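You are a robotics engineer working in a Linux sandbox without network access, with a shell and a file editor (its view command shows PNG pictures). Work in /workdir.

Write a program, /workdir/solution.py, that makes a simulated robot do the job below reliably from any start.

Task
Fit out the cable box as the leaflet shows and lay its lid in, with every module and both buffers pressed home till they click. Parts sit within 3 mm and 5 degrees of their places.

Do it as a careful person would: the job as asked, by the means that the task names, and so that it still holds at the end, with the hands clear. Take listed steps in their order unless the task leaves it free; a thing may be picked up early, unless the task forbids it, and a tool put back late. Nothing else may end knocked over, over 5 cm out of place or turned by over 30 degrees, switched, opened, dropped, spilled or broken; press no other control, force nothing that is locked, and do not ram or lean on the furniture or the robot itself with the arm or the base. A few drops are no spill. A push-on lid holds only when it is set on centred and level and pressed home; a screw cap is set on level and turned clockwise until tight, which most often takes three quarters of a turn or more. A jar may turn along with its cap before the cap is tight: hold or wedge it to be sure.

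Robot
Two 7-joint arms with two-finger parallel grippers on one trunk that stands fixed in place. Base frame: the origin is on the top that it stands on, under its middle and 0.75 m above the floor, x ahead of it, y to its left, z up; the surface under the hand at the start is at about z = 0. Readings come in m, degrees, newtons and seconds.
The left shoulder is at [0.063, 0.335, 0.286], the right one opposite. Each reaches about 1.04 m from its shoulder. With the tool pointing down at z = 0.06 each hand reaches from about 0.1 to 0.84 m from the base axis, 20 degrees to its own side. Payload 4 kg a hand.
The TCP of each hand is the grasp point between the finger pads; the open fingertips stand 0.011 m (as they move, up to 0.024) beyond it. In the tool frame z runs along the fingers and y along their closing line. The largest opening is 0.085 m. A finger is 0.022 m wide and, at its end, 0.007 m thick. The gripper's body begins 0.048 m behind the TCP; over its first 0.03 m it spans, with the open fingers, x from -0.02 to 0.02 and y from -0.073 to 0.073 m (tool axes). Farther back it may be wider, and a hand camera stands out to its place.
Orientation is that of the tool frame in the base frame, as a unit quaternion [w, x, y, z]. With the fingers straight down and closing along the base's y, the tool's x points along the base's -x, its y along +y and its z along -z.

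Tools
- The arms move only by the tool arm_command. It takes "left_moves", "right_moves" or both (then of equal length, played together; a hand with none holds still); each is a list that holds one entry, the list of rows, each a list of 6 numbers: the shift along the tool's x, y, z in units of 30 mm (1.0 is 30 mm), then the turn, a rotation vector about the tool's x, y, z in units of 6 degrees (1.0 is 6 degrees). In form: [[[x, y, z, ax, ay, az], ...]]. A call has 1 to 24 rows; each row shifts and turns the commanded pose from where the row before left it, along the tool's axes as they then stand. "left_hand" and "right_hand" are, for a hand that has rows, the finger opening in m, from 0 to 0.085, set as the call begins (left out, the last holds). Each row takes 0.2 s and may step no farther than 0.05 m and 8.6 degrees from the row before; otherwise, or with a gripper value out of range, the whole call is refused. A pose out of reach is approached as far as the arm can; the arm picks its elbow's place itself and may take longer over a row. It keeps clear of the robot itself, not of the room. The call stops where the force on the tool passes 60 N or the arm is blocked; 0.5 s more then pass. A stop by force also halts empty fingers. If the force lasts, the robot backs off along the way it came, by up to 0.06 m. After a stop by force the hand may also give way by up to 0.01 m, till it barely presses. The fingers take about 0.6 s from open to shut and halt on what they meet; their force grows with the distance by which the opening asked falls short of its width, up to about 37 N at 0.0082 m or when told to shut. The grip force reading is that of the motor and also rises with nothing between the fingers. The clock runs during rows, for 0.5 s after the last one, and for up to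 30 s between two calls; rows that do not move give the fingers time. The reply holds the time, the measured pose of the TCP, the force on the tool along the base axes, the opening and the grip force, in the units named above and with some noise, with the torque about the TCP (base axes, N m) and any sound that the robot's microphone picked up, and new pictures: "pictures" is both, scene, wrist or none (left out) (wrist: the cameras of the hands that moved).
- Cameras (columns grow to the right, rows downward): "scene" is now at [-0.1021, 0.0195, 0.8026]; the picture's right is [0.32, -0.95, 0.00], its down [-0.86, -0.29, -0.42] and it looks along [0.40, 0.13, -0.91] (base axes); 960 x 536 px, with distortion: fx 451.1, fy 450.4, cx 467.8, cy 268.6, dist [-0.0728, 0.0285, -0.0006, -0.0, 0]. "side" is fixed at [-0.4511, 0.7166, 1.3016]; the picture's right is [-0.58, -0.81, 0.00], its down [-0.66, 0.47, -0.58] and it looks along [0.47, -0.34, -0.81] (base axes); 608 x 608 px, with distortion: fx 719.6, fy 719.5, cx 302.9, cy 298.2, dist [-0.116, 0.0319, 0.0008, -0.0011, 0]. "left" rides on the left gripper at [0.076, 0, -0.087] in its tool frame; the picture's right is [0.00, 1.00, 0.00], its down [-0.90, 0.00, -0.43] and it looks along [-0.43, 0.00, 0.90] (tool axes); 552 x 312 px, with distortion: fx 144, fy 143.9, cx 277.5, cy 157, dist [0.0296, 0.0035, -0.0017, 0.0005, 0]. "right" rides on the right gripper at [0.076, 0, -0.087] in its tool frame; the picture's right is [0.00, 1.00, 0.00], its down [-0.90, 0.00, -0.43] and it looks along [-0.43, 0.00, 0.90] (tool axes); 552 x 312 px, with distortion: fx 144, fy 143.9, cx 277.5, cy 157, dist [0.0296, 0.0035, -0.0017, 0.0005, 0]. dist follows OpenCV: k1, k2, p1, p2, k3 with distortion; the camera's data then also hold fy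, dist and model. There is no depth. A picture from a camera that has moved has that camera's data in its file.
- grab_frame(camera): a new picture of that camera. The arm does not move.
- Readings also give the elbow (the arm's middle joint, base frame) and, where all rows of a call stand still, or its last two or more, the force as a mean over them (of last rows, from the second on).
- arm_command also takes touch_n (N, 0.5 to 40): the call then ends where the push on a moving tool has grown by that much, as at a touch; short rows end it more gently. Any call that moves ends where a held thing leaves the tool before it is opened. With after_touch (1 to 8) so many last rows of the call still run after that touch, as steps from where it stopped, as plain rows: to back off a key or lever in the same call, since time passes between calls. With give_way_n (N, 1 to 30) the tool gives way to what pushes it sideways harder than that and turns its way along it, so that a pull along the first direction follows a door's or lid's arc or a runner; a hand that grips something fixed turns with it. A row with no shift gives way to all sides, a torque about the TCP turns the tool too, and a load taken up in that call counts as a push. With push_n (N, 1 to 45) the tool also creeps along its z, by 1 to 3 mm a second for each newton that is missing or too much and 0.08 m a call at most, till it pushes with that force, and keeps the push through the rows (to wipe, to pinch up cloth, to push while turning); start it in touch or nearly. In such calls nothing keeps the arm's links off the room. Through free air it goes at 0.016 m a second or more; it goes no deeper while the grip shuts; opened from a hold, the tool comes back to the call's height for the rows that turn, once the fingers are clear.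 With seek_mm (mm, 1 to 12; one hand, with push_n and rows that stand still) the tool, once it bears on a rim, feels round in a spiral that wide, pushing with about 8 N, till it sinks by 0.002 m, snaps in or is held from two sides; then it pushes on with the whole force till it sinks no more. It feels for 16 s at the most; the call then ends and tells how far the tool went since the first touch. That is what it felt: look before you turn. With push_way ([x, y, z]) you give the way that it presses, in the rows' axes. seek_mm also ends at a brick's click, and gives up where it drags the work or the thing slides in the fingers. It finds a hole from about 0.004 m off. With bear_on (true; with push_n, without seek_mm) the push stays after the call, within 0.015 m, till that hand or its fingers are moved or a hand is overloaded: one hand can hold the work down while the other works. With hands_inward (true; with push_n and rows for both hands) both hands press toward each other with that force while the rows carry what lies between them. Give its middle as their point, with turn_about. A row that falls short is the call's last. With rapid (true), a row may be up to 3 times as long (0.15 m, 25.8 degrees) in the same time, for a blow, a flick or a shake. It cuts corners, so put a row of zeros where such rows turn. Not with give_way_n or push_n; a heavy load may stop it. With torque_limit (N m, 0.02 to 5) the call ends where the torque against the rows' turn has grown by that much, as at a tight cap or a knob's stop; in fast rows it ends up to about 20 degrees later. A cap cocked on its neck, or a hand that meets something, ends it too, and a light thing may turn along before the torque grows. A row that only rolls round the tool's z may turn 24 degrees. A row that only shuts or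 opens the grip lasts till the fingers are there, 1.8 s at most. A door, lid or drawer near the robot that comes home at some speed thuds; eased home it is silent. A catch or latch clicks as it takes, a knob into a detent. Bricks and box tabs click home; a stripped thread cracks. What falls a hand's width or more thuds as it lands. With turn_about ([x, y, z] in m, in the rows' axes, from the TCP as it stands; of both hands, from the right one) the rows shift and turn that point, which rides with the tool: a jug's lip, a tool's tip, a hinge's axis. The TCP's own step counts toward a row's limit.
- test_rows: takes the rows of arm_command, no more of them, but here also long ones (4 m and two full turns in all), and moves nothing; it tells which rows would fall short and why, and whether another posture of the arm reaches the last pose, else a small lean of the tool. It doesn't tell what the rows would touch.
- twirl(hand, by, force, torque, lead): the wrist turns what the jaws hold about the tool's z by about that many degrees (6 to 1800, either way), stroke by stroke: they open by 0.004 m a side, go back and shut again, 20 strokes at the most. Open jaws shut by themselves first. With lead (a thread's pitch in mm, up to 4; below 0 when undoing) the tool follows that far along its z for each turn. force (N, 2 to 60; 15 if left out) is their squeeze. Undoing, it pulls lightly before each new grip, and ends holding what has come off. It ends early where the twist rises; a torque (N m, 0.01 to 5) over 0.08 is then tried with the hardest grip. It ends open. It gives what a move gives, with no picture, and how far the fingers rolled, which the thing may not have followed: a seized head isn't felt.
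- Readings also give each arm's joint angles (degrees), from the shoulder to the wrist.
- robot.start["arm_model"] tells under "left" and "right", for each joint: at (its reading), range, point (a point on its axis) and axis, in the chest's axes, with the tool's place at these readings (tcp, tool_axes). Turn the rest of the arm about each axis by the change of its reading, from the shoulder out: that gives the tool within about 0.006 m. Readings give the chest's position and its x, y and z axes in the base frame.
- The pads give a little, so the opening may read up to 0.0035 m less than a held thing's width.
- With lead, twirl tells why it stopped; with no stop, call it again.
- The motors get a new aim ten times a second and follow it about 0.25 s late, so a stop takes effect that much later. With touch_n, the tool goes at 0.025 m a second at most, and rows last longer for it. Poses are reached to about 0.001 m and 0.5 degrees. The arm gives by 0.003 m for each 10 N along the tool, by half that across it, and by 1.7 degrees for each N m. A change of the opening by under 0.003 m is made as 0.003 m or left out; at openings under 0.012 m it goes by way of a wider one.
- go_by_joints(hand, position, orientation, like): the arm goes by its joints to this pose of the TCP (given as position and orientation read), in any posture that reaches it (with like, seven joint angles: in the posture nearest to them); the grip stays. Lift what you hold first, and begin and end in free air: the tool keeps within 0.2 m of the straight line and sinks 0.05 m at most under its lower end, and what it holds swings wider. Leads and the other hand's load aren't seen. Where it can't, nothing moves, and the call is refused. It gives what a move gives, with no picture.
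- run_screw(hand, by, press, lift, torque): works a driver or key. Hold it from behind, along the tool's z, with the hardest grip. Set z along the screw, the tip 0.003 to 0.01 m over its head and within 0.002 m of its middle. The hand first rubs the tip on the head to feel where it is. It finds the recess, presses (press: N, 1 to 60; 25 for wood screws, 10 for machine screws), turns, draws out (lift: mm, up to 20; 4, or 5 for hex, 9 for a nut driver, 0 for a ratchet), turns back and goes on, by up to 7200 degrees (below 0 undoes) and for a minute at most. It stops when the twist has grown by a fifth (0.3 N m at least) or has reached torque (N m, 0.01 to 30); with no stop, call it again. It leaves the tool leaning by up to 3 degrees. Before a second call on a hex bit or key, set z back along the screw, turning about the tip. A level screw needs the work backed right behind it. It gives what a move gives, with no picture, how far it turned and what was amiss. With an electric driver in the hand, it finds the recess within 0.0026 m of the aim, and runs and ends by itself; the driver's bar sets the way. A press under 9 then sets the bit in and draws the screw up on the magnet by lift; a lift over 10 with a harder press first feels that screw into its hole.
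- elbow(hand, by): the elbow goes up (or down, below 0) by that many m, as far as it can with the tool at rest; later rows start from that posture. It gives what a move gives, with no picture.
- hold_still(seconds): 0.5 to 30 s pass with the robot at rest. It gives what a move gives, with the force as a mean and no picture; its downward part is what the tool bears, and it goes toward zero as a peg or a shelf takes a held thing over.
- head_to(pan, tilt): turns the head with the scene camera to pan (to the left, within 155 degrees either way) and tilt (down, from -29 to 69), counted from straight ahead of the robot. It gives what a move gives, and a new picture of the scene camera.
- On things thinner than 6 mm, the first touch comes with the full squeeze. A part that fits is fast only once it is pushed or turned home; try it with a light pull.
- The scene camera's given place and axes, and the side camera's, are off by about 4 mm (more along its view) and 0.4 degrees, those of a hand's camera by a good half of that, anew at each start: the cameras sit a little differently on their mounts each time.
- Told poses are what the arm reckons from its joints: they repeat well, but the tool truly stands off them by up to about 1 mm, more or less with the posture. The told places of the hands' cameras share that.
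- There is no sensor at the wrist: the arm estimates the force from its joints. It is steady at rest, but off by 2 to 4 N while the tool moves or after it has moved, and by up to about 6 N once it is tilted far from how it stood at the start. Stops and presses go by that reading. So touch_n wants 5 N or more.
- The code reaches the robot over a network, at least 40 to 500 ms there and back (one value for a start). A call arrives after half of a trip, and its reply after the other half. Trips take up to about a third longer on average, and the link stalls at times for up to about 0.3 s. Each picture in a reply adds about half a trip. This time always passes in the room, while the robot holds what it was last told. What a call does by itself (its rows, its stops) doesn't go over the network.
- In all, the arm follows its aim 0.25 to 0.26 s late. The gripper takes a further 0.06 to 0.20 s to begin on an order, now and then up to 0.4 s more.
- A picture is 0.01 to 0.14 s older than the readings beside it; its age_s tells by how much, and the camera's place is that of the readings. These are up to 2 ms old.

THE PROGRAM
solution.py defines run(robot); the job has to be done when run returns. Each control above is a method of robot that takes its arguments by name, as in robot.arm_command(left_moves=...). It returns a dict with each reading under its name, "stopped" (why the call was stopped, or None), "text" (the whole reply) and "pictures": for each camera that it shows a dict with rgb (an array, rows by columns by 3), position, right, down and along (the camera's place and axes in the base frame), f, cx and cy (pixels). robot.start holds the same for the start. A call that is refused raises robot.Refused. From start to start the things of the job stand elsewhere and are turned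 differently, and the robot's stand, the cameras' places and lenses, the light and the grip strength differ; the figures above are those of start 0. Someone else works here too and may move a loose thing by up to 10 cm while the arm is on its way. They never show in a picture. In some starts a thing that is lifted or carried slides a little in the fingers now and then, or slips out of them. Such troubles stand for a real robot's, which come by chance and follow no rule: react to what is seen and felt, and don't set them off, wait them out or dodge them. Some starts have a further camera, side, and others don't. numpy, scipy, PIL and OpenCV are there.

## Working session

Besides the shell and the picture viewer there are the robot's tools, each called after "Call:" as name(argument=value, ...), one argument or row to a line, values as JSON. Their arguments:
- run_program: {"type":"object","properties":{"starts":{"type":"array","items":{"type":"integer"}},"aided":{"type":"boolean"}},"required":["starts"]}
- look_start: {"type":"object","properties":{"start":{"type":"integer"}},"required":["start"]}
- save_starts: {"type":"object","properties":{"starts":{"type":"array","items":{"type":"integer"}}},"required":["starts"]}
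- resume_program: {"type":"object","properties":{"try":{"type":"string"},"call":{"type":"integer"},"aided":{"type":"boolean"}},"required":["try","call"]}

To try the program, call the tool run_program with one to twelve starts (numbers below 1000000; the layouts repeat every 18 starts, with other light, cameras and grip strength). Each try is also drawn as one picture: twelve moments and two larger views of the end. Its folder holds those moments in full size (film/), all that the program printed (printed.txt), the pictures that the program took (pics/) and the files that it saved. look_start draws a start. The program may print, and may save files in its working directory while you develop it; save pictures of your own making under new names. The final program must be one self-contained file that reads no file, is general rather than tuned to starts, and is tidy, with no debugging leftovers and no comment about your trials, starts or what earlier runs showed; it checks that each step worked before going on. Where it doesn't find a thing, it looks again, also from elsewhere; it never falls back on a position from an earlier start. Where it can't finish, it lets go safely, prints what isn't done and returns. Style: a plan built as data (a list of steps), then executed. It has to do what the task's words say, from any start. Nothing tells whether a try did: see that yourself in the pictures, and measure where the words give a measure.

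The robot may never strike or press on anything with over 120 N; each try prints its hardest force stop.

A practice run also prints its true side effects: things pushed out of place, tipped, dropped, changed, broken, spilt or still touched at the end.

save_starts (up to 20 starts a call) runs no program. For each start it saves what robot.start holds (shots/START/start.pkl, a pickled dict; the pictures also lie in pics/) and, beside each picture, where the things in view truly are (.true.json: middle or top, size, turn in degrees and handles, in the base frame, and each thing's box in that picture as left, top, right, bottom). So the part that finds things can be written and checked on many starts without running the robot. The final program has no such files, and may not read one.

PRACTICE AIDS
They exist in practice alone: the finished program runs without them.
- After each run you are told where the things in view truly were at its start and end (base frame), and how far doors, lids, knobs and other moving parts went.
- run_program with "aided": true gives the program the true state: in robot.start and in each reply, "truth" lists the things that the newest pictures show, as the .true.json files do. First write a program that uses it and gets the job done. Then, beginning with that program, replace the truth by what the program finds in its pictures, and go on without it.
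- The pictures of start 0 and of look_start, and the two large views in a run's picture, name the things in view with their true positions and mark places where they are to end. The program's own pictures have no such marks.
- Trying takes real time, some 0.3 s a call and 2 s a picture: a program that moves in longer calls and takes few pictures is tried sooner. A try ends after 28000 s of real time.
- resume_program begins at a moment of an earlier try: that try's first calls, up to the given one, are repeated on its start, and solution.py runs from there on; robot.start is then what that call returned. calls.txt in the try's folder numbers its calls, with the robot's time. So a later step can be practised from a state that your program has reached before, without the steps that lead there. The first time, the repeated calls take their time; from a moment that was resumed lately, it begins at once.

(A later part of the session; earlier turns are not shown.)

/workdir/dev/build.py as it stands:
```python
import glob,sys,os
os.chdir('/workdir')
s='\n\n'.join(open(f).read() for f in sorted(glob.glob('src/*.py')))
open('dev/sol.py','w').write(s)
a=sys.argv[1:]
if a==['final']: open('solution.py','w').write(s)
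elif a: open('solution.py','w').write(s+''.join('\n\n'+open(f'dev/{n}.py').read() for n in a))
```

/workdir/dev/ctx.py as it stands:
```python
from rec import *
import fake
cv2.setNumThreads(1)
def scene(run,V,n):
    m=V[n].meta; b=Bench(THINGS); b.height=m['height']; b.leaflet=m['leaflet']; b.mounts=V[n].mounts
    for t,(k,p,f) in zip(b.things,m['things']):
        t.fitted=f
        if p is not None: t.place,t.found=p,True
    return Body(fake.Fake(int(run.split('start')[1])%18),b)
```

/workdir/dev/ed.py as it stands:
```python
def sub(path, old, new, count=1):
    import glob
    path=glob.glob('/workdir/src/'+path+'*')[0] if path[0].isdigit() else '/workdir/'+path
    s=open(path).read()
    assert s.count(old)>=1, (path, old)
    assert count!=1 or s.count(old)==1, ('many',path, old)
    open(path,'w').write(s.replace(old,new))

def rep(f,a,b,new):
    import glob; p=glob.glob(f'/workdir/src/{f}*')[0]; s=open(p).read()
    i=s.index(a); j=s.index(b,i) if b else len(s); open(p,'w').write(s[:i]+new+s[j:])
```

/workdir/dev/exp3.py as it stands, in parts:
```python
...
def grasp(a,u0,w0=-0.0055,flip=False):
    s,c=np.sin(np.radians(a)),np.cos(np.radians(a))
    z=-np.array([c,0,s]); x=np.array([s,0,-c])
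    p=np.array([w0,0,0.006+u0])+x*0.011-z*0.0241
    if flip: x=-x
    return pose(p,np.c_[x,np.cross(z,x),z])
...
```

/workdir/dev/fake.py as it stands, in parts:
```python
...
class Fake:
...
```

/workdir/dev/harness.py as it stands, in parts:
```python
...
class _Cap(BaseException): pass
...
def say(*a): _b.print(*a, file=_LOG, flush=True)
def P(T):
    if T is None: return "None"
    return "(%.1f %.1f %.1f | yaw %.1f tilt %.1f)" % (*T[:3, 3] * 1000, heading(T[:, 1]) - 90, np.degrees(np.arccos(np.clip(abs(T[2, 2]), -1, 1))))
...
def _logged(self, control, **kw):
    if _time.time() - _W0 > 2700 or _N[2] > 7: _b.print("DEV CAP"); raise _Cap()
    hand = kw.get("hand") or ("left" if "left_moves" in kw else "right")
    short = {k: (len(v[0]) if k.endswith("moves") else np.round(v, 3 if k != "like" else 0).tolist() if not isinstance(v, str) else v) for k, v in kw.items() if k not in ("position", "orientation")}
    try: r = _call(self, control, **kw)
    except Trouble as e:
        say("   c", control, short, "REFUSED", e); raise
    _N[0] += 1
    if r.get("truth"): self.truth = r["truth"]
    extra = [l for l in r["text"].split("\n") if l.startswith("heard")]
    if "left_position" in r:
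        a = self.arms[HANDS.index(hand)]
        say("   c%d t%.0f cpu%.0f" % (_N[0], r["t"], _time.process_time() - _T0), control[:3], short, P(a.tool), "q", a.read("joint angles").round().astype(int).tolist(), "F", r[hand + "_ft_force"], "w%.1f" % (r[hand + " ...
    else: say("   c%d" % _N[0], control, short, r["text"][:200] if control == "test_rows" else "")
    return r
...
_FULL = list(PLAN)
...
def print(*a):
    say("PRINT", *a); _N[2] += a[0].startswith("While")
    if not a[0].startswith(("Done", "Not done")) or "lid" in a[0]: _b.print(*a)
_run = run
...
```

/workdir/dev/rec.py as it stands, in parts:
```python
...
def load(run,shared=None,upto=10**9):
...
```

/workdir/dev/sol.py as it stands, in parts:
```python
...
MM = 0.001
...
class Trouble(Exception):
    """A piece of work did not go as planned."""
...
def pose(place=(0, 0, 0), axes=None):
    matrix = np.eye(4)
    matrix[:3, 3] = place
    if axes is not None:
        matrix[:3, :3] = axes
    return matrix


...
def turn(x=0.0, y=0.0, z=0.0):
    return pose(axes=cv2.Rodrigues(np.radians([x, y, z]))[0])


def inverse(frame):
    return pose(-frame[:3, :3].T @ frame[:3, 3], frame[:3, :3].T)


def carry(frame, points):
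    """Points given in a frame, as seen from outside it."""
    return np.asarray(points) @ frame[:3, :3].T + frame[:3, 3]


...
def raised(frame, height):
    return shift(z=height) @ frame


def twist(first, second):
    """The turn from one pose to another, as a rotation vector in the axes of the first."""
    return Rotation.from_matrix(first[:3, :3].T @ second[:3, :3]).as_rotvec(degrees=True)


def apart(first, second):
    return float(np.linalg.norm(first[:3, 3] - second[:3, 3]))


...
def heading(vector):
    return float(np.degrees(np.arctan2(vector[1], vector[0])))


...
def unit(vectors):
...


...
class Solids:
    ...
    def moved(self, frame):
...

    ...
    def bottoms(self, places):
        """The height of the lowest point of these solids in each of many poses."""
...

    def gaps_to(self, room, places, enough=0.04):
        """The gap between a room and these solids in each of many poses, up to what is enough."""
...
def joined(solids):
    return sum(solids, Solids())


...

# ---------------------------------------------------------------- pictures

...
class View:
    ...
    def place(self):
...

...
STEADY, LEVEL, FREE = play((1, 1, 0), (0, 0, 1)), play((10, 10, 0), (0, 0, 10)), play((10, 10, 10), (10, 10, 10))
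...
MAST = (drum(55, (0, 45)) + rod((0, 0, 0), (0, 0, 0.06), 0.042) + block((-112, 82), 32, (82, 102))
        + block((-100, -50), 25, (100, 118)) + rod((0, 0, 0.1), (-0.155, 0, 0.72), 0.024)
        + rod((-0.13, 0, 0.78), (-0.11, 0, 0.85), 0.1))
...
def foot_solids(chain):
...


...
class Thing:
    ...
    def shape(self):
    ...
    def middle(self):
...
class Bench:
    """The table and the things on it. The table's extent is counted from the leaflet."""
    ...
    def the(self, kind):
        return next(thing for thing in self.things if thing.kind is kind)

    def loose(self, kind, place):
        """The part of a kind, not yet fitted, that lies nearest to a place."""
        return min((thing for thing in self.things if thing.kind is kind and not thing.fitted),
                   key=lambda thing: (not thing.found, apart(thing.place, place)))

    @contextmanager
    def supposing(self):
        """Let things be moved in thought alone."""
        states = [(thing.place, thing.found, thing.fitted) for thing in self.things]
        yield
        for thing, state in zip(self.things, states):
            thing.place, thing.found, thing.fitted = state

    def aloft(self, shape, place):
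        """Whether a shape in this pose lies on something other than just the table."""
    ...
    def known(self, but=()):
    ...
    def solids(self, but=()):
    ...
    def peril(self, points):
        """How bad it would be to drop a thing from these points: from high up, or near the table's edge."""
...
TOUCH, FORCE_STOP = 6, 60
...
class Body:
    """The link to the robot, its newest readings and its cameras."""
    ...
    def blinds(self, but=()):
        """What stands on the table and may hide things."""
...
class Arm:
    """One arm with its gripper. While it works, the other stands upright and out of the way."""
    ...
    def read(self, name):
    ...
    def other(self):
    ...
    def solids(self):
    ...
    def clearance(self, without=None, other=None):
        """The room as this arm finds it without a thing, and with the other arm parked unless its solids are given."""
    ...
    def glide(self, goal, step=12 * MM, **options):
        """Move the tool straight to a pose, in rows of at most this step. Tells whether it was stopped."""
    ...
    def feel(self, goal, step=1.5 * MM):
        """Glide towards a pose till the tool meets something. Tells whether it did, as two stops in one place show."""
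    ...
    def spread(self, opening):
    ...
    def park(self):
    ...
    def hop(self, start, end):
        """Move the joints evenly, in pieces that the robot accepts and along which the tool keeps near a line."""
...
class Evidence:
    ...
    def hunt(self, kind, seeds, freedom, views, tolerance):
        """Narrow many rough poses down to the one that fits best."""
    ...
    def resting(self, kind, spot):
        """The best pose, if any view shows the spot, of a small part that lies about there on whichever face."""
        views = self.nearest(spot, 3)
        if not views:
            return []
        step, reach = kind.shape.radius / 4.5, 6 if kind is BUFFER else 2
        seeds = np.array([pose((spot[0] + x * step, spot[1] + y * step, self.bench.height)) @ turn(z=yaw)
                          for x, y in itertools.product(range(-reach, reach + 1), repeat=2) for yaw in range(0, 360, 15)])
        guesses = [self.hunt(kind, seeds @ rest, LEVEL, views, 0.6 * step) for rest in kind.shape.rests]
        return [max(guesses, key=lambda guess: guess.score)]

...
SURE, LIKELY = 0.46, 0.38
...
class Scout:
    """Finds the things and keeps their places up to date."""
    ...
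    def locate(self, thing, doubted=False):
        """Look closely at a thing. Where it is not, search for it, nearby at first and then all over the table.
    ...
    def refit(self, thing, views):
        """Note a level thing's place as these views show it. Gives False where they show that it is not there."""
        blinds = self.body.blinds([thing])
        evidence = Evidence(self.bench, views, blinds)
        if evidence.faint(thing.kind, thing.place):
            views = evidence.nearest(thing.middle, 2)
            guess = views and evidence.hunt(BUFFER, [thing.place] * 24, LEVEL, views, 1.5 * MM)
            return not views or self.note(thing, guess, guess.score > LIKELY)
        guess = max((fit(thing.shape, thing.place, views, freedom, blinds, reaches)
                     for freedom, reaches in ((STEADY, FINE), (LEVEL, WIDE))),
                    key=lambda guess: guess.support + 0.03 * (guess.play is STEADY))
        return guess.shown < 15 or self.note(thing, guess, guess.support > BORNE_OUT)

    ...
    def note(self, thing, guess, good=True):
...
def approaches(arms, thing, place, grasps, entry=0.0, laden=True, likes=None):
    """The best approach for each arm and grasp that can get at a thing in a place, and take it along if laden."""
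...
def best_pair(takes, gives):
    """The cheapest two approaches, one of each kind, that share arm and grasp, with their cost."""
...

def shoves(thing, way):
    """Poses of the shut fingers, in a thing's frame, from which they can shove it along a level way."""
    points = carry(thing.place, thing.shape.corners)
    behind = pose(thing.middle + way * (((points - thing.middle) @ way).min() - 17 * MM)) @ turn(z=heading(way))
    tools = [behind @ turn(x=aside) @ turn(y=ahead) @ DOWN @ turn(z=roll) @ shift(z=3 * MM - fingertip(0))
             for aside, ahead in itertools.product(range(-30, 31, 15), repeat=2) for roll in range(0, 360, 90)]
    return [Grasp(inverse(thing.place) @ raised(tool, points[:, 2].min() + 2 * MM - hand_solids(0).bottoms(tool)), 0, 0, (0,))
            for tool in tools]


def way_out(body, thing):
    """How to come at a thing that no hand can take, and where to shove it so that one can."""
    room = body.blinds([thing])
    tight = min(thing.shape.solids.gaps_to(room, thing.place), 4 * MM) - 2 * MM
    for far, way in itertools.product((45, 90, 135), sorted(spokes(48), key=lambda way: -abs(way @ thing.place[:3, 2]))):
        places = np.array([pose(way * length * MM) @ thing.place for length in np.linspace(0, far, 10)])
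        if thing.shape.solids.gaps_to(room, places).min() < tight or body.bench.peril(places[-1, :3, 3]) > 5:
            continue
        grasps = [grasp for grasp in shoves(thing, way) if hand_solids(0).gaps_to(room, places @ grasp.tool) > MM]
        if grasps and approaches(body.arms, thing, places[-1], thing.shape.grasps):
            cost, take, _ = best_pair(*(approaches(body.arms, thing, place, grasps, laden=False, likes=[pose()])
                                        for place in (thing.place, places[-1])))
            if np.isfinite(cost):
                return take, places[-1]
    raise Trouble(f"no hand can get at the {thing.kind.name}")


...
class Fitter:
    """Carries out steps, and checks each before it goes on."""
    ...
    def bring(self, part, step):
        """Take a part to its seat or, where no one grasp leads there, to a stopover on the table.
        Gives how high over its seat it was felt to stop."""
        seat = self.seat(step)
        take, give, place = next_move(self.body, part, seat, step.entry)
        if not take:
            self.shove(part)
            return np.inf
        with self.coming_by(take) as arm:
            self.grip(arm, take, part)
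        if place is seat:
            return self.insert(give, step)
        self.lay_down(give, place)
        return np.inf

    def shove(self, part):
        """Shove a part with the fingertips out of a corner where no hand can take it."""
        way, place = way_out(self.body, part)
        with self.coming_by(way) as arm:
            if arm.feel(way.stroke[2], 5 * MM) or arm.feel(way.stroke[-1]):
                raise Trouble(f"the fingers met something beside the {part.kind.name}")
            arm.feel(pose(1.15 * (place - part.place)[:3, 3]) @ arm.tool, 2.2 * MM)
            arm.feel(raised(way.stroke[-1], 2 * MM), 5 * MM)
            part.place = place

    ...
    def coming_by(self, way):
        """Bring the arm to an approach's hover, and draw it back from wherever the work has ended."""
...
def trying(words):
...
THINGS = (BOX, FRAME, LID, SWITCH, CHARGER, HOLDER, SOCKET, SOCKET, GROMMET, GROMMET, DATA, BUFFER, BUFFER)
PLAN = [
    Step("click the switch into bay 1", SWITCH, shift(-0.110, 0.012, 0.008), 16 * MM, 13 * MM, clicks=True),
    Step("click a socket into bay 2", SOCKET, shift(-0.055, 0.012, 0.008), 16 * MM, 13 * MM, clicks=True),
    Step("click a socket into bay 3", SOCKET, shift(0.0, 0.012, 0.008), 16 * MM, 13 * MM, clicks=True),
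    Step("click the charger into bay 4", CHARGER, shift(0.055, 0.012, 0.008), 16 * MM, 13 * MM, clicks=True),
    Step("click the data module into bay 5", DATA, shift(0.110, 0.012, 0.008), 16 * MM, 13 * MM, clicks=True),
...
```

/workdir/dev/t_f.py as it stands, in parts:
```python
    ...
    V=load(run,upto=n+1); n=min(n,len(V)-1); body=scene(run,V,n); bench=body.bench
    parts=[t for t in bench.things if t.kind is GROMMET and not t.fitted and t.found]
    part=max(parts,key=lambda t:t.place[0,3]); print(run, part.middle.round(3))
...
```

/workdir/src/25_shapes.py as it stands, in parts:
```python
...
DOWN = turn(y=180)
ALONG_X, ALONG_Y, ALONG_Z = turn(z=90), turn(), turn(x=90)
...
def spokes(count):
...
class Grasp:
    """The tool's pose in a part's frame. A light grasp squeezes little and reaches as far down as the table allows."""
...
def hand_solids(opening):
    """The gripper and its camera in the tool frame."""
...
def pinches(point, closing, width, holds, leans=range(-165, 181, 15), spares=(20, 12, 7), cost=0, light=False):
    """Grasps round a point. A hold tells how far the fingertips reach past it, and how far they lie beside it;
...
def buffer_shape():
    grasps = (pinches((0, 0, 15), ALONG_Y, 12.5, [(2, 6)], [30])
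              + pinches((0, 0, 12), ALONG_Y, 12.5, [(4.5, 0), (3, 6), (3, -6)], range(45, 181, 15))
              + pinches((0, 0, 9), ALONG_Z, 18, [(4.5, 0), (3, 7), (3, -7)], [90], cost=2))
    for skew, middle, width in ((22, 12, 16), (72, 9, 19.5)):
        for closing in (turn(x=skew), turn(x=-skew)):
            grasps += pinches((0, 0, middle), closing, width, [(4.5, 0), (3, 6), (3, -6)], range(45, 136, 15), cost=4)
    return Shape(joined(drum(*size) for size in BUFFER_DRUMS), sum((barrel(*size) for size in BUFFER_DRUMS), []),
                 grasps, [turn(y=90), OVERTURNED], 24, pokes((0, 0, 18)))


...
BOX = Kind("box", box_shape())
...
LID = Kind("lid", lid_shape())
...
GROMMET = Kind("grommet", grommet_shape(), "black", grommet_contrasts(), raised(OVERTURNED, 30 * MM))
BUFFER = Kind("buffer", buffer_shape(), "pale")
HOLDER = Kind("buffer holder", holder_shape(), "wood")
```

```bash
cd /workdir/dev && python - <<'EOF'
from ed import sub
sub('70','places @ grasp.tool) > MM]','places @ grasp.tool).min() > MM]')
EOF
cat > t_buf.py <<'EOF'
import re,glob,sys,numpy as np
num=r'(-?[\d.]+)'
for f in sorted(sum((glob.glob(f'../runs/{p}_*/log.txt') for p in sys.argv[1:]),[])):
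    L=open(f).read().split('\n'); out=[]
    for i,l in enumerate(L):
        if l.startswith(' move buffer') and 'SEAT' in l:
            g=re.search(r'give [\d.]+ \(%s %s %s'%(num,num,num),l); gz=float(g.group(3))
            def pos(s): m=re.search(r'\(%s %s %s \| yaw %s'%(num,num,num,num),s); return np.array([float(x) for x in m.groups()])
            a=pos(next(x for x in L[i::-1] if x.startswith(' note buffer')))
            j=next((k for k in range(i,len(L)) if L[k].startswith((' note buffer','PRINT'))),None)
            if j is None or L[j].startswith('PRINT'): continue
            b=pos(L[j]); ax=lambda p:np.array([np.cos(np.radians(p[3])),np.sin(np.radians(p[3]))])
            d=((b[:2]+9*ax(b))-(a[:2]+9*ax(a)))@ax(a)
            k=next((k for k in range(j,len(L)) if "_hand': 0.0}" in L[k] or L[k].startswith('PRINT')),None)
            if L[k].startswith('PRINT'): continue
            w=float(re.search(r' w([\d.]+)',L[k]).group(1)); off=None
            if w>5:
                hs=[m for m in range(k,min(len(L),k+45)) if L[m].startswith(' hold')]
                if len(hs)>1:
                    t=[m for m in range(hs[1],hs[1]+8) if 'stopped' in L[m]]
                    if t: off=pos(L[t[1] if len(t)>1 else t[0]][30:])[2]-gz-5.7
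            out.append('%+.1f/%s'%(d,'MISS' if w<5 else '?' if off is None else '%+.1f'%off))
    print(f.split('/')[2],' '.join(out))
EOF
python t_buf.py 022 024 025 034; cd ..; python dev/build.py; cd dev; sed -i 's/,82)/,81)/' t_f.py; OMP_NUM_THREADS=1 python t_f.py
```

```text
022_start19 +1.0/-0.1 +0.4/+0.5
022_start20 +1.3/+1.7 +2.4/+1.5
022_start21 +0.1/-0.4 +0.9/+3.3
022_start22 +1.8/+1.5 +2.4/+1.8
022_start25 +0.0/+0.7 +1.1/+0.9
022_start26 +0.1/? +1.0/+4.9
022_start28 +0.4/+1.0 -0.3/+2.2
022_start30 +0.1/-0.5 +0.8/+1.5
024_start39 
024_start45 
024_start53 -0.3/-0.1 +0.0/+0.6
024_start59 +1.3/+0.2 +0.6/+0.9
024_start60 +0.2/+1.7 -0.5/+3.0
024_start65 +1.0/+1.0 +1.1/+1.4
025_start54 +1.1/+0.8 +1.3/+1.6
025_start55 +1.9/+0.5 +1.3/+1.9
025_start56 -1.4/-0.4 -0.2/-0.5
025_start57 +0.7/+1.3 +1.7/+2.1
025_start58 
025_start63 +0.5/-0.3 -0.1/+0.4
034_start72 
034_start73 +0.5/-0.4 +1.9/MISS +1.7/+1.5
034_start74 +2.3/MISS +2.1/+0.7 +1.6/?
034_start75 +2.4/+2.1 +1.9/MISS +0.8/+1.5
034_start76 +0.4/+0.7 +0.4/+0.0
034_start77 
034_start78 +1.2/+1.2 +0.0/+0.8
034_start79 +1.0/+0.5 +1.5/+0.4
034_start77 [ 0.18   0.065 -0.001]
None 0.40033984184265137
shove [-0.027  0.036  0.   ] 0.41077835171658733 1.0323200225830078Traceback (most recent call last):
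  File "/workdir/dev/t_f.py", line 6, in <module>
    part=max(parts,key=lambda t:t.place[0,3]); print(run, part.middle.round(3))
ValueError: max() iterable argument is empty
```

```bash
cd /workdir/dev && cat t_plan.py | cut -c1-220; grep -n "^   view\|PRINT While" ../runs/034_start72/log.txt | grep -B1 -m1 PRINT
```

```text
from t_buf import *; import sys,time
NM={'cable box':BOX,'cord grommet':GROMMET,'flap frame':FRAME,'flap lid':LID,'switch module':SWITCH,'socket module':SOCKET,'charger module':CHARGER,'data module':DATA,'lid buffer':BUFFER,'buffer holder':HOLDER}
def world(n):
    if n>100: b,body=stock(n); s=Scout(body); s.views=load(f"start{n}",b.mounts,18)[4:]; s.calibrate()
    else:
        T=truth(n); T+=[dict(name='lid buffer',centre=[x,y,0],yaw=a,tilt=90) for x,y,a in {4:[(.065,-.05,157)]}.get(n,[])][:2-sum(x['name']=='lid buffer' for x in T)]; b=Bench([NM[x['name']] for x in T if x['name'] in NM
        for t,x in zip(b.things,[x for x in T if x['name'] in NM]):
            t.found=True; t.place=pose((*x['centre'][:2],b.height))@turn(z=x['yaw'])@t.shape.rests[-1 if x['tilt']>150 else 0]
        body=Body(Fake(n),b)
        for x in T:
            if 'leaflet' in x['name']: b.leaflet=pose((*x['centre'][:2],b.height))@turn(z=x['yaw'])
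    for t,(x,y,a) in zip([t for t in b.things if t.kind is BUFFER and not t.found],{**B,130:[(65,-50,157),(-74,-52,80)]}.get(n,[])[::-1]):
        t.found=True; t.place=pose((x/1e3,y/1e3,b.height))@turn(z=a or 0)@t.shape.rests[0]
    for a in body.arms: a.park()
    return b,body
tilt=lambda w:np.degrees(np.arccos(np.clip(-w.stroke[-1][2,2],-1,1)))
if __name__=='__main__':
  for n in map(int,sys.argv[1:]):
    b,body=world(n); f=Fitter(body); o=[]; t0=time.time()
    shifted=False
    for k,step in enumerate(PLAN):
        org=f.box.place
        for _ in range(3*(k==0)):
            take,place=box_shift(body,PLAN,org)
            if take: o.append('SHIFT '+P(inverse(org)@place)+' %.0fs'%(time.time()-t0)); b.move(f.box,place)
            else: o+=['AWK%d'%PLAN.index(s) for sp in spokes(4) for s in awkward(body,PLAN,f.box.place@pose(sp*4*MM),PLAN)]; break
        parts=[t for t in b.things if t.kind is step.kind and not t.fitted]
        if not parts: continue
        seat=f.seat(step); part=min(parts,key=lambda t:apart(t.place,seat)); s=step.kind.name[:2]
        try:
            for _ in range(4):
                take,give,place=next_move(body,part,seat,step.entry)
                if not take: take,place=way_out(body,part); s+=' SHOVE%.1f %s'%(take.cost,((place-part.place)[:2,3]*1e3).round()); part.place=place; continue
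                a=take.arm; a.held,a.hold=part,inverse(take.grasp.tool); body.reading={**body.reading,a.name+'_grip_width':take.grasp.width}
                try:
                    r=a.clearance().route(take.posture,give.posture,b.peril,2); pts=a.chain.forward(np.vstack([np.linspace(p,q,9) for p,q in zip(r,r[1:])]))[0][:,:3,3]; x,y,_=within(b.leaflet,pts).T; bo=np.min([x+.6,.6-x
                    if bo<50 or pts[:,2].max()>.24: s+=' [z%.0f b%.0f]'%(pts[:,2].max()*1e3,bo)
                finally: a.held=None
                part.place=place
                s+=' %s%.1f/%.1f'%(take.arm.name[0].upper(),take.cost,give.cost)+('@%.0f'%tilt(give) if place is seat and tilt(give)>1 else '')
                if place is seat: break
        except Trouble as e: s+=' FAIL(%s)'%str(e)[:28]
        part.place=seat; part.fitted=True; o+=[s]*(step.kind is BUFFER or 'FAIL' in s or '[' in s)
    print(n,'%.0fs'%(time.time()-t0),' | '.join(o),flush=True)
614:   view 99 left
617:PRINT While trying to slide a grommet into the right notch: no hand can get at the grommet.
```

```bash
cd /workdir/dev && mv t_buf.py t_bufoff.py && python - <<'EOF'
s=open('t_plan.py').read()
a=s.index("tilt=lambda")
s='''from ctx import *; import sys,time,glob,pickle
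def world(n):
    f=[p for p in sorted(glob.glob('../runs/0[2-9]*_start*/stock.pkl')) if int(p.split('start')[1].split('/')[0])%18==n][-1]
    things,mounts,h,leaf=pickle.load(open(f,'rb')); b=Bench(THINGS); b.height,b.leaflet=h,leaf
    for t,(k,p) in zip(b.things,things):
        if p is not None: t.place,t.found=p,True
    b.things=[t for t in b.things if t.found or t.kind is not HOLDER]
    body=Body(fake.Fake(n),b)
    for a in body.arms: a.park()
    return b,body
'''+s[a:].replace("and not t.fitted]","and not t.fitted and t.found]")
open('t_plan.py','w').write(s)
EOF
cat > t_f2.py <<'EOF'
from t_plan import *
for n in range(18):
    b,body=world(n); box=b.the(BOX); o=[]
    for st in PLAN:
        p=b.loose(st.kind,box.place@st.seat); seat=box.place@st.seat
        if st.kind is BUFFER:
            for z in (15,14,13):
                w=approaches(body.arms,p,seat,pinches((0,0,z),ALONG_Y,12.5,[(2,6)],[30]),st.entry).values()
                o.append('%.1f'%min([x.cost for x in w],default=99))
            o.append('|')
        p.place,p.found,p.fitted=seat,True,True
    print(n,*o)
EOF
OMP_NUM_THREADS=1 python t_f2.py & sed -i "s/(('034_start77',81),('034_start72',90))/(('034_start72',100),)/" t_f.py; OMP_NUM_THREADS=1 python t_f.py; wait
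```

```text
034_start72 [-0.01   0.312  0.015]
(0.038, np.float64(3.7651547171349353), np.float64(3.607638375865327), array([ 0.242, -0.109, -0.   ])) 4.358160734176636
no hand can get at the grommet 6.831502676010132
0 1.5 1.5 1.6 | 1.4 1.4 1.5 |
1 1.5 1.5 1.6 | 1.6 1.6 1.7 |
2 1.5 1.5 1.6 | 1.5 1.5 1.6 |
3 1.5 1.5 1.6 | 1.5 1.5 1.6 |
4 2.3 2.5 2.8 | 1.4 1.6 1.8 |
5 1.5 1.5 1.6 | 1.5 1.5 1.6 |
6 1.5 1.5 1.6 | 1.5 1.5 1.6 |
7 1.5 1.5 1.6 | 1.5 1.5 1.6 |
8 1.4 1.4 1.5 | 1.4 1.4 1.5 |
9 1.7 1.8 2.0 | 1.6 1.6 1.7 |
10 1.5 1.5 1.6 | 1.5 1.5 1.6 |
11 1.5 1.5 1.6 | 1.5 1.5 1.6 |
12 1.8 2.2 2.2 | 1.3 1.5 1.7 |
13 1.5 1.5 1.6 | 1.4 1.4 1.5 |
14 1.5 1.5 1.6 | 1.6 1.6 1.7 |
15 1.5 1.5 1.6 | 1.5 1.5 1.6 |
16 1.4 1.4 1.5 | 1.4 1.4 1.5 |
17 1.5 1.5 1.6 | 1.5 1.5 1.6 |
```

```bash
cd /workdir && cat src/10_geometry.py | sed -n 1,100p | grep -v "^$" | cut -c1-170
```

```text
"""Fit out the cable box as its leaflet shows and lay the lid in.
Lengths are in metres and angles in degrees; tables of sizes are written in millimetres.
A pose is a 4 x 4 matrix in the robot's base frame.
"""
import itertools
from collections import defaultdict
from contextlib import contextmanager, suppress
from dataclasses import dataclass, field, replace
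from functools import cache, cached_property
import cv2
import numpy as np
from scipy import fft, ndimage
from scipy.sparse.csgraph import dijkstra
from scipy.spatial import KDTree
from scipy.spatial.transform import Rotation
MM = 0.001
HANDS = ("left", "right")
class Trouble(Exception):
    """A piece of work did not go as planned."""
# ---------------------------------------------------------------- poses
def pose(place=(0, 0, 0), axes=None):
    matrix = np.eye(4)
    matrix[:3, 3] = place
    if axes is not None:
        matrix[:3, :3] = axes
    return matrix
def shift(x=0.0, y=0.0, z=0.0):
    return pose((x, y, z))
def turn(x=0.0, y=0.0, z=0.0):
    return pose(axes=cv2.Rodrigues(np.radians([x, y, z]))[0])
def inverse(frame):
    return pose(-frame[:3, :3].T @ frame[:3, 3], frame[:3, :3].T)
def carry(frame, points):
    """Points given in a frame, as seen from outside it."""
    return np.asarray(points) @ frame[:3, :3].T + frame[:3, 3]
def within(frame, points):
    """Points given outside a frame, as seen from inside it."""
    return (np.asarray(points) - frame[:3, 3]) @ frame[:3, :3]
def raised(frame, height):
    return shift(z=height) @ frame
def twist(first, second):
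    """The turn from one pose to another, as a rotation vector in the axes of the first."""
    return Rotation.from_matrix(first[:3, :3].T @ second[:3, :3]).as_rotvec(degrees=True)
def apart(first, second):
    return float(np.linalg.norm(first[:3, 3] - second[:3, 3]))
def between(first, second, step, angle):
    """Poses along the straight way from the first pose (left out) to the second."""
    spin = twist(first, second)
    count = int(max(1, np.ceil(apart(first, second) / step), np.ceil(np.linalg.norm(spin) / angle)))
    return [pose(first[:3, 3] + (second[:3, 3] - first[:3, 3]) * share, (first @ turn(*spin * share))[:3, :3])
            for share in np.arange(1, count + 1) / count]
def heading(vector):
    return float(np.degrees(np.arctan2(vector[1], vector[0])))
def wrapped(angle, period=360.0):
    return (angle + period / 2) % period - period / 2
def ramp(values, low, high):
    return np.clip((values - low) / (high - low), 0, 1)
def unit(vectors):
    return vectors / (np.linalg.norm(vectors, axis=-1, keepdims=True) + 1e-12)
def spins(axis, angles):
    """Rotation matrices about one axis, for many angles in radians."""
    cross = np.cross(np.eye(3), axis)
    angles = np.asarray(angles)[..., None, None]
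    return np.eye(3) + np.sin(angles) * cross + (1 - np.cos(angles)) * (cross @ cross)
```

```bash
cd /workdir/dev && cat > t_mc.py <<'EOF'
from t_plan import *
def cases(n,count=8):
    b,body=world(n); box=b.the(BOX); rng=np.random.default_rng(n)
    for k,st in enumerate(PLAN):
        seat=box.place@st.seat; p=b.loose(st.kind,seat); home=p.middle.copy()
        if k in (2,5,8):
            room=body.blinds([p]); c=0
            while c<count:
                x=home+(seat[:3,3]-home)*rng.uniform()+rng.normal(0,.05,3); x[2]=b.height
                rest=p.shape.rests[1] if st.kind is GROMMET else p.shape.rests[0] if st.kind is BUFFER else p.shape.rests[rng.integers(4)]
                pl=pose(x)@turn(z=rng.uniform(0,360))@rest
                if p.shape.solids.gaps_to(room,pl)<0 or b.peril(x)>7.5: continue
                c+=1; p.place=pl; p.found=True
                yield b,body,p,st,k,c
        p.place,p.found,p.fitted=seat,True,True
if __name__=='__main__':
  for n in map(int,sys.argv[1:]):
    o=[];t0=time.time()
    for b,body,p,st,k,c in cases(n):
        if approaches(body.arms,p,p.place,p.shape.grasps): continue
        near=sorted((round(float(p.shape.solids.gaps_to(s,p.place,.1))*1e3),nm) for nm,s in [(t.kind.name[:5],t.shape.solids.moved(t.place)) for t in b.known([p])]+[('mast',MAST),('foot',joined(foot_solids(a.chain) for a in body.arms))])[:2]
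        try: way_out(body,p); o.append(st.kind.name[0]+'s')
        except Trouble: o.append('%s%d.%d:NONE%s'%(st.kind.name[0],k,c,str(near).replace("'",'').replace(' ','')))
    print(n,'%.0fs'%(time.time()-t0),*o,flush=True)
EOF
(OMP_NUM_THREADS=1 timeout 550 python t_mc.py 0 1 2 3 4 5 6 7 8 > mc1.txt 2>&1 &) ; OMP_NUM_THREADS=1 timeout 550 python t_mc.py 9 10 11 12 13 14 15 16 17 > mc2.txt 2>&1; sleep 20; cat mc1.txt mc2.txt | cut -c1-300
```

```text
0 23s s2.3:NONE[(0,box),(42,mast)] ss b8.7:NONE[(1,foot),(15,box)] bs
1 8s bs
2 19s gs gs gs b8.3:NONE[(1,box),(18,gromm)]
3 12s gs b8.5:NONE[(6,mast),(27,buffe)] b8.6:NONE[(2,mast),(20,box)]
4 12s g5.3:NONE[(14,box),(17,foot)] g5.5:NONE[(26,box),(27,foot)] b8.1:NONE[(2,foot),(100,box)] b8.2:NONE[(12,foot),(38,box)]
5 29s b8.3:NONE[(4,box),(16,gromm)] b8.4:NONE[(1,box),(31,frame)] bs
6 9s gs bs
9 31s g5.3:NONE[(5,mast),(19,box)] b8.3:NONE[(8,box),(17,gromm)] bs b8.7:NONE[(18,box),(22,foot)]
10 17s bs b8.6:NONE[(6,box),(17,gromm)]
11 19s gs gs gs b8.2:NONE[(9,mast),(49,box)]
12 6s gs
13 5s bs
14 12s s2.2:NONE[(5,mast),(14,box)] gs bs
15 18s b8.5:NONE[(5,box),(31,frame)]
16 5s
17 12s gs gs
```

```bash
cd /workdir && tail -2 dev/mc1.txt | cut -c1-200; ls -d runs/02[0245]_* runs/034_* runs/01[789]_* | wc -l; for r in runs/01[789]_* runs/02[01245]_* runs/034_*; do s=$(grep -h "PRINT While" $r/log.txt | sed -e 's/.*: //' | sort | uniq -c | sed -e 's/^ *//' -e 's/ out of the fingers.//' -e 's/the //g' | tr '\n' ';'); n=$(grep " hold \[" $r/log.txt | awk 'NR%2' | sed -e 's/.*hold \[//' -e 's/\].*//' | awk '$3>2{c++}END{print c+0}'); echo "${r#runs/} slides=$n $s"; done | cut -c1-210
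```

```text
7 65s gs g5.2:NONE[(0,buffe),(4,buffe)] g5.4:NONE[(4,box),(35,mast)] b8.1:NONE[(8,box),(17,gromm)] b8.2:NONE[(7,mast),(36,box)] b8.3:NONE[(23,mast),(36,buffe)] b8.4:NONE[(15,box),(24,mast)] b8.6:NONE[
8 23s gs bs b8.2:NONE[(5,box),(18,gromm)] bs
38
017_start0 slides=0 6 it found no way there; nothing moved.;1 buffer is not to be found.;
017_start2 slides=2 3 it found no way there; nothing moved.;4 buffer is not to be found.;
018_start18 slides=0 1 fingers did not close on switch as they should.;2 there is no clear way for arm.;
018_start20 slides=0 3 data module does not go in.;2 switch does not go in.;
018_start23 slides=0 9 no hand can get at socket.;
018_start24 slides=0 1 box is not where it was.;
018_start29 slides=2 
018_start30 slides=1 1 box is not where it was.;11 buffer is not to be found.;1 switch is not to be found.;
019_start20 slides=0 
020_start20 slides=0 
021_start20 slides=0 
022_start19 slides=0 
022_start20 slides=0 
022_start21 slides=0 
022_start22 slides=0 
022_start25 slides=0 1 fingers did not come down on table.;
022_start26 slides=0 1 charger slipped;1 frame slipped;1 grommet slipped;1 lid slipped;
022_start28 slides=2 2 buffer slipped;1 charger slipped;1 switch slipped;
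022_start30 slides=0 
024_start39 slides=0 5 no hand can get at seat of grommet.;
024_start45 slides=3 4 no hand can get at seat of buffer.;1 charger does not go in.;
024_start53 slides=2 1 socket slipped;
024_start59 slides=0 
024_start60 slides=1 
024_start65 slides=0 2 right arm would fall short.;
025_start54 slides=0 
025_start55 slides=0 
025_start56 slides=0 1 left arm would fall short.;
025_start57 slides=0 1 box is not where it was.;
025_start58 slides=1 1 fingers did not close on grommet as they should.;4 grommet slipped;
025_start63 slides=1 1 buffer is not where it was.;
034_start72 slides=0 8 no hand can get at grommet.;
034_start73 slides=2 1 fingers did not close on buffer as they should.;1 frame slipped;2 grommet slipped;1 socket is not where it was.;1 socket slipped;
034_start74 slides=0 1 fingers did not close on buffer as they should.;
034_start75 slides=1 2 no hand can get at buffer.;1 fingers did not close on buffer as they should.;
034_start76 slides=0 1 box is not where it was.;
034_start77 slides=0 6 no hand can get at grommet.;1 grommet slipped;1 switch is not where it was.;
034_start78 slides=1 1 data module slipped;1 grommet slipped;
034_start79 slides=0 1 fingers did not come down on table.;
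```

```bash
cd /workdir/dev && python - <<'EOF'
from ed import sub, rep
sub('25','pinches((0, 0, 15), ALONG_Y, 12.5, [(2, 6)], [30])','pinches((0, 0, 13.8), ALONG_Y, 12.5, [(2, 6)], [30])')
rep('70','def shoves(thing, way):','    raise Trouble(f"no hand can get at the {thing.kind.name}")','''@cache
def tiptoes():
    """Poses of the shut hand, leaning this way and that, in which its lowest point is at the origin."""
    balls, tools = hand_solids(0).balls, []
    for aside, ahead, roll in itertools.product(range(-45, 46, 15), range(-45, 46, 15), range(0, 360, 90)):
        tool = turn(x=aside) @ turn(y=ahead) @ DOWN @ turn(z=roll)
        points = carry(tool, balls[:, :3]) - balls[:, 3:] * (0, 0, 1)
        tools.append(pose(-points[points[:, 2] < points[:, 2].min() + 0.1 * MM].mean(0)) @ tool)
    return np.array([tool for tool in tools if np.linalg.norm(tool[:3, 3]) < 30 * MM])


def nudges(thing, way):
    """Poses of the shut hand, in a thing's frame, from which it can shove the thing along a way or drag it by its top."""
    points = carry(thing.place, thing.shape.corners) - thing.middle
    rear, low, high = (points @ way).min(), points[:, 2].min(), points[:, 2].max()
    spots = [(rear - behind * MM, aside * MM, low + 2 * MM) for behind in (10, 17) for aside in (0, 7, -7)]
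    frame = inverse(thing.place) @ pose(thing.middle) @ turn(z=heading(way))
    return np.vstack([frame @ pose(spot) @ tiptoes() for spot in spots + [(0, 0, high + 3 * MM)]])


def way_out(body, thing):
    """How to come at a thing that no hand can take, and where to nudge it so that one can."""
    room = body.blinds([thing])
    tight = min(thing.shape.solids.gaps_to(room, thing.place), 4 * MM) - 2 * MM
    for far, way in itertools.product((20, 45, 90, 160), sorted(spokes(36), key=lambda way: -abs(way @ thing.place[:3, 2]))):
        places = np.array([pose(way * length * MM) @ thing.place for length in np.linspace(0, far, 2 + far // 15)])
        if (thing.shape.solids.gaps_to(room, places).min() < tight or body.bench.peril(places[-1, :3, 3]) > 5
                or not approaches(body.arms, thing, places[-1], thing.shape.grasps)):
            continue
        tools = nudges(thing, way)
        grasps = [Grasp(tool, 0, 0, (0,)) for tool in tools[hand_solids(0).gaps_to(room, places[:, None] @ tools, 2 * MM).min(0) > MM]]
        cost, take, _ = best_pair(*(approaches(body.arms, thing, place, grasps, laden=False, likes=[pose()])
                                    for place in (thing.place, places[-1])))
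        if np.isfinite(cost):
            return take, places[-1]
''')
sub('64','''            guess = views and evidence.hunt(BUFFER, [thing.place] * 24, LEVEL, views, 1.5 * MM)
            return not views or self.note(thing, guess, guess.score > LIKELY)
''','''            if not views:
                return True
            guess = evidence.hunt(BUFFER, [thing.place] * 24, LEVEL, views, 1.5 * MM)
            if apart(guess.place, thing.place) < 4.5 * MM:
                guess.place = partway(thing.place, guess.place, 0.5)
            return self.note(thing, guess, guess.score > LIKELY)
''')
rep('10','def between(first, second, step, angle):','def heading(vector):','''def partway(first, second, share):
    place = first[:3, 3] + (second[:3, 3] - first[:3, 3]) * share
    return pose(place, (first @ turn(*twist(first, second) * share))[:3, :3])


def between(first, second, step, angle):
    """Poses along the straight way from the first pose (left out) to the second."""
    count = int(np.ceil(max(1, apart(first, second) / step, np.linalg.norm(twist(first, second)) / angle)))
    return [partway(first, second, index / count) for index in range(1, count + 1)]


''')
EOF
cd ..; python dev/build.py; cd dev; python - <<'EOF'
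s=open('t_mc.py').read()
s=s.replace("try: way_out(body,p); o.append(st.kind.name[0]+'s')","try: w,pl=way_out(body,p); o.append(st.kind.name[0]+('D' if hand_solids(0).bottoms(w.stroke[-1])>p.middle[2] else 'S')+'%.0f@%.0f'%(apart(pl,p.place)*1e3,tilt(w)))")
open('t_mc.py','w').write(s)
EOF
(OMP_NUM_THREADS=1 timeout 560 python t_mc.py 0 1 2 3 4 5 6 7 > mc1.txt 2>&1 &) ; OMP_NUM_THREADS=1 timeout 560 python t_mc.py 8 9 10 11 12 13 14 15 16 17 > mc2.txt 2>&1; while pgrep -f t_mc.py >/dev/null; do sleep 3; done; cat mc1.txt mc2.txt | cut -c1-300
```

```text
0 15s sD20@0 sD45@45 bD20@30 bD20@21
1 6s bD20@45
2 25s gD20@30 gD45@21 gD20@0 bS45@47
3 23s gD20@15 bD20@45 b8.6:NONE[(2,mast),(20,box)]
4 26s gD45@52 gD20@41 bS90@52 bD45@52
5 67s b8.3:NONE[(4,box),(16,gromm)] bS20@52 bD20@30
6 10s gS45@15 bD20@30
7 135s gS20@30 gD20@30 gD20@30 bD45@47 b8.2:NONE[(7,mast),(36,box)] bD20@41 bD90@47 b8.6:NONE[(9,mast),(32,box)] bD20@47 bD45@52
8 12s gD20@0 bD20@47 bD20@47 bD20@47
9 27s gD45@15 bD45@47 bD20@47 bS20@52
10 15s bD20@21 bD45@47
11 17s gD45@33 gD20@15 gS45@33 bD20@45
12 5s gD20@0
13 5s bS20@41
14 6s sD20@45 gD20@15 bD20@45
15 7s bD20@60
16 5s
17 10s gD45@21 gD20@15
```

```bash
cd /workdir/dev && python - <<'EOF'
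from ed import sub, rep
sub('70','''    frame = inverse(thing.place) @ pose(thing.middle) @ turn(z=heading(way))
    return np.vstack([frame @ pose(spot) @ tiptoes() for spot in spots + [(0, 0, high + 3 * MM)]])
''','''    if thing.kind is not BUFFER or abs(way @ thing.place[:3, 2]) > 0.75:
        spots.append((0, 0, high + 3 * MM))
    frame = inverse(thing.place) @ pose(thing.middle) @ turn(z=heading(way))
    return np.vstack([frame @ pose(spot) @ tiptoes() for spot in spots])
''')
rep('75','    def shove(self, part):','    @contextmanager\n    def coming_by','''    def nudge(self, part):
        """Shove or drag a part with the fingertips out of a corner where no hand can take it."""
        way, place = way_out(self.body, part)
        dragging = hand_solids(0).bottoms(way.stroke[-1]) > part.middle[2]
        with self.coming_by(way) as arm:
            if arm.feel(way.stroke[2], 5 * MM) or arm.feel(raised(way.stroke[-1], -9 * MM * dragging)) != dragging:
                raise Trouble(f"the fingers did not come down by the {part.kind.name} as they should")
            if dragging:
                arm.glide(raised(arm.tool, -1.2 * MM))
            arm.glide(pose(1.15 * (place - part.place)[:3, 3]) @ arm.tool, 2.2 * MM, touch_n=2 * TOUCH)
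            arm.feel(raised(arm.tool, 5 * MM) if dragging else raised(way.stroke[-1], 2 * MM), 5 * MM)
            part.place = place

''')
sub('75','self.shove(part)','self.nudge(part)')
EOF
cd ..; cat > dev/x_nudge.py <<'EOF'
_tip0, _nudges0 = tiptoes, nudges
def _nudge_test(self, step):
    global tiptoes, nudges
    bench, body = self.bench, self.body
    for kind, tl, drag in eval(open('/workdir/dev/flat.txt').read()):
        _N[2] = 0
        part = bench.loose(kind, self.seat(step))
        tiptoes = lambda: np.array([t for t in _tip0() if abs(np.degrees(np.arccos(min(1, -t[2, 2]))) - tl) < 1])
        nudges = lambda thing, way: np.array([t for t in _nudges0(thing, way) if (hand_solids(0).bottoms(thing.place @ t) > thing.middle[2]) == drag]).reshape(-1, 4, 4)
        with trying("test"):
            self.scout.locate(part); a = part.middle
            self.nudge(part); b = part.middle
            self.scout.locate(part); c = part.middle
            say(" X", kind.name, tl, drag, ((b - a) * 1e3).round(), ((c - a) * 1e3).round())
    raise _Cap()
Fitter.carry_out = _nudge_test
EOF
echo "[(GROMMET,0,1),(GROMMET,21,1),(GROMMET,45,1),(BUFFER,0,1),(BUFFER,21,1),(BUFFER,30,1),(BUFFER,47,1),(BUFFER,47,0),(GROMMET,33,0)]" > dev/flat.txt; python dev/build.py harness resume x_nudge
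```

```text
(no output)
```

Call:
resume_program(
  try="025_start58",
  call=407,
)

```text
start 58: the program ran to its end; ended at 1629 s after 233 calls; force stops 0; side effects: none; picture: runs/035_start58/film.png
truly, at the start (base frame, m): cable box middle [0.214, -0.392, 0.02], turned -134.0 degrees; cord grommet middle [-0.123, 0.013, 0.006], turned 178.0 degrees; cord grommet middle [-0.249, -0.048, 0.006], turned 90.0 degrees; flap frame middle [0.222, 0.044, 0.002], turned -49.0 degrees; flap lid middle [0.488, -0.227, 0.0], turned -50.0 degrees; switch module middle [0.421, -0.387, 0.008], turned 90.0 degrees; socket module middle [0.571, -0.589, 0.008], turned -47.0 degrees; socket module middle [0.432, -0.526, 0.008], turned -153.0 degrees; charger module middle [0.138, -0.192, 0.008], turned 28.0 degrees; data module middle [0.498, -0.464, 0.008], turned -40.0 degrees; lid buffer middle [-0.074, -0.051, -0.002], turned 80.0 degrees; cable box leaflet middle [0.493, 0.044, 0.124], turned -49.0 degrees
truly, at the end (base frame, m): cable box middle [0.217, -0.397, 0.02], turned -135.0 degrees; cord grommet middle [0.328, -0.285, 0.034], turned 45.0 degrees; cord grommet middle [-0.31, 0.044, -0.003], turned 169.0 degrees; flap frame middle [0.222, 0.044, 0.002], turned -49.0 degrees; flap lid middle [0.488, -0.227, 0.0], turned -50.0 degrees; switch module middle [0.302, -0.327, 0.017], turned -134.0 degrees; socket module middle [0.226, -0.406, 0.017], turned -134.0 degrees; socket module middle [0.264, -0.367, 0.016], turned -134.0 degrees; charger module middle [0.187, -0.445, 0.017], turned 45.0 degrees; data module middle [0.148, -0.485, 0.017], turned -135.0 degrees; lid buffer middle [-0.074, -0.051, -0.002], turned 80.0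 degrees; lid buffer middle [0.082, -0.048, -0.002], turned -105.0 degrees; buffer holder middle [0.101, 0.021, -0.003], turned -50.0 degrees
While trying to test: no hand can get at the buffer.
While trying to test: no hand can get at the buffer.
```

```bash
cd /workdir && grep " X \|PRINT" runs/035_start58/log.txt | cut -c1-130; echo
```

```text
 X grommet 0 1 [-19.   7.   0.] [-13.   4.   0.]
 X grommet 21 1 [-19.   7.   0.] [-16.   6.   0.]
 X grommet 45 1 [-19.   7.   0.] [-16.   7.   0.]
PRINT While trying to test: no hand can get at the buffer.
PRINT While trying to test: no hand can get at the buffer.
 X buffer 30 1 [19. -7.  0.] [-1.  1.  0.]
 X buffer 47 1 [ 17. -10.   0.] [ 0. -0.  0.]
 X buffer 47 0 [20.  0.  0.] [19. -1.  0.]
 X grommet 33 0 [-19.   7.   0.] [-9.  2.  0.]
```

```bash
cd /workdir/dev && python - <<'EOF'
from ed import sub, rep
sub('70','if thing.kind is not BUFFER or abs(way @ thing.place[:3, 2]) > 0.75:','if thing.kind is not BUFFER:')
sub('75','''            arm.glide(pose(1.15 * (place - part.place)[:3, 3]) @ arm.tool, 2.2 * MM, touch_n=2 * TOUCH)
''','''            stretch = (place - part.place)[:3, 3]
            arm.glide(pose(stretch + unit(stretch) * 8 * MM) @ arm.tool, 2.2 * MM, touch_n=2 * TOUCH)
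''')
sub('70','for behind in (10, 17) for aside in (0, 7, -7)]','for behind in (5, 10, 17) for aside in (0, 5, -5)]')
EOF
cd ..; python dev/build.py; cd dev; sed -i 's/        if approaches(body.arms,p,p.place,p.shape.grasps): continue/        if st.kind is not BUFFER or approaches(body.arms,p,p.place,p.shape.grasps): continue\n        if approaches(body.arms,p,p.place,EXTRA): o.append("X")/' t_mc.py; sed -i '1a EXTRA=[g for skew,mid,w in ((0,12,12.5),(11,12,14),(22,12,16),(35,11,17),(50,10,17),(61,9,19.5),(72,9,19.5),(81,9,19),(90,9,18)) for s in (1,-1) for g in pinches((0,0,mid),turn(x=s*skew),w,[(4.5,0),(3,7),(3,-7),(4.5,9),(4.5,-9)],range(45,136,15))]' t_mc.py
(OMP_NUM_THREADS=1 timeout 560 python t_mc.py 0 1 2 3 4 5 6 7 > mc1.txt 2>&1 &) ; OMP_NUM_THREADS=1 timeout 560 python t_mc.py 8 9 10 11 12 13 14 15 16 17 > mc2.txt 2>&1; while pgrep -f t_mc.py >/dev/null; do sleep 3; done; cat mc1.txt mc2.txt | cut -c1-300
```

```text
0 56s b8.7:NONE[(1,foot),(15,box)] bS20@21
1 7s bS20@52
2 24s bS45@47
3 26s bS20@47 b8.6:NONE[(2,mast),(20,box)]
4 39s b8.1:NONE[(2,foot),(100,box)] bS45@47
5 92s b8.3:NONE[(4,box),(16,gromm)] bS20@52 X bS20@52
6 7s X bS20@52
7 264s b8.1:NONE[(8,box),(17,gromm)] b8.2:NONE[(7,mast),(36,box)] X bS20@52 b8.4:NONE[(15,box),(24,mast)] b8.6:NONE[(9,mast),(32,box)] bS20@60 b8.8:NONE[(20,mast),(36,box)]
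8 44s X bS20@52 bS45@45 bS20@52
9 39s bS90@60 bS20@60 bS20@52
10 62s bS20@47 b8.6:NONE[(6,box),(17,gromm)]
11 79s b8.2:NONE[(9,mast),(49,box)]
12 3s
13 5s X bS20@41
14 5s X bS20@60
15 14s bS20@52
16 3s
17 3s
```

```bash
cd /workdir && cat > dev/x_drop.py <<'EOF'
_plan_drop = {}
_carry2 = Fitter.carry_out
def _carry_drop(self, step):
    rng = np.random.default_rng(abs(int(self.body.robot.start["pictures"]["scene"]["position"][0] * 1e4)) * 11 + _FULL.index(step))
    _plan_drop.clear()
    if rng.random() < 0.42: _plan_drop.update(share=min(1.0, rng.uniform(0, 1.15)))
    _carry2(self, step)
Fitter.carry_out = _carry_drop
def _follow_drop(self, goal):
    care = {"peril": self.body.bench.peril, "strays": 2} if self.held else {}
    route = self.clearance(other=self.other.solids()).route(self.read("joint angles"), goal, **care)
    left = _plan_drop.pop("share") * np.abs(np.diff(route, axis=0)).max(1).sum() if self.held and self.held.kind is not BOX and _plan_drop else np.inf
    for start, end in zip(route, route[1:]):
        size = np.abs(end - start).max()
        if left <= size + 1e-6:
            self.hop(start, start + (end - start) * left / size)
            part, self.held = self.held, None
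            self.spread(self.opening + 0.004); self.spread(0); part.found = False; _N[2] -= 1
            say(" DROP", part.kind.name, P(part.place))
            raise Trouble("dropped on purpose")
        left -= size
        self.hop(start, end)
Arm.follow = _follow_drop
_note2 = Scout.note
def _noted2(self, thing, guess, good=True):
    if not thing.found or not good or guess.play is FREE:
        m = carry(guess.place, thing.shape.middle)
        say(" est", (m * 1e3).round().tolist(), "truth", [(np.round(np.array(t["centre"]) * 1e3).tolist(), t["yaw"], t["tilt"]) for t in getattr(self.body, "truth", []) if thing.kind.name in t["name"] and "holder" not in t["name"] and "leaflet" not in t["name"] and (thing.kind is not LID or "buffer" not in t["name"])])
    return _note2(self, thing, guess, good)
Scout.note = _noted2
def print(*a):
    say("PRINT", *a); _N[2] += a[0].startswith("While")
    if (not a[0].startswith(("Done", "Not done")) or "the lid" in a[0]) and "purpose" not in a[0]: _b.print(a[0].split(": ")[-1] if a[0].startswith("While") else a[0])
EOF
sed -i 's/or "lid" in a\[0\]: _b.print(\*a)/or "the lid" in a[0]: _b.print(a[0].split(": ")[-1] if a[0].startswith("While") else a[0])/' dev/harness.py
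python dev/build.py harness x_drop
```

```text
(no output)
```

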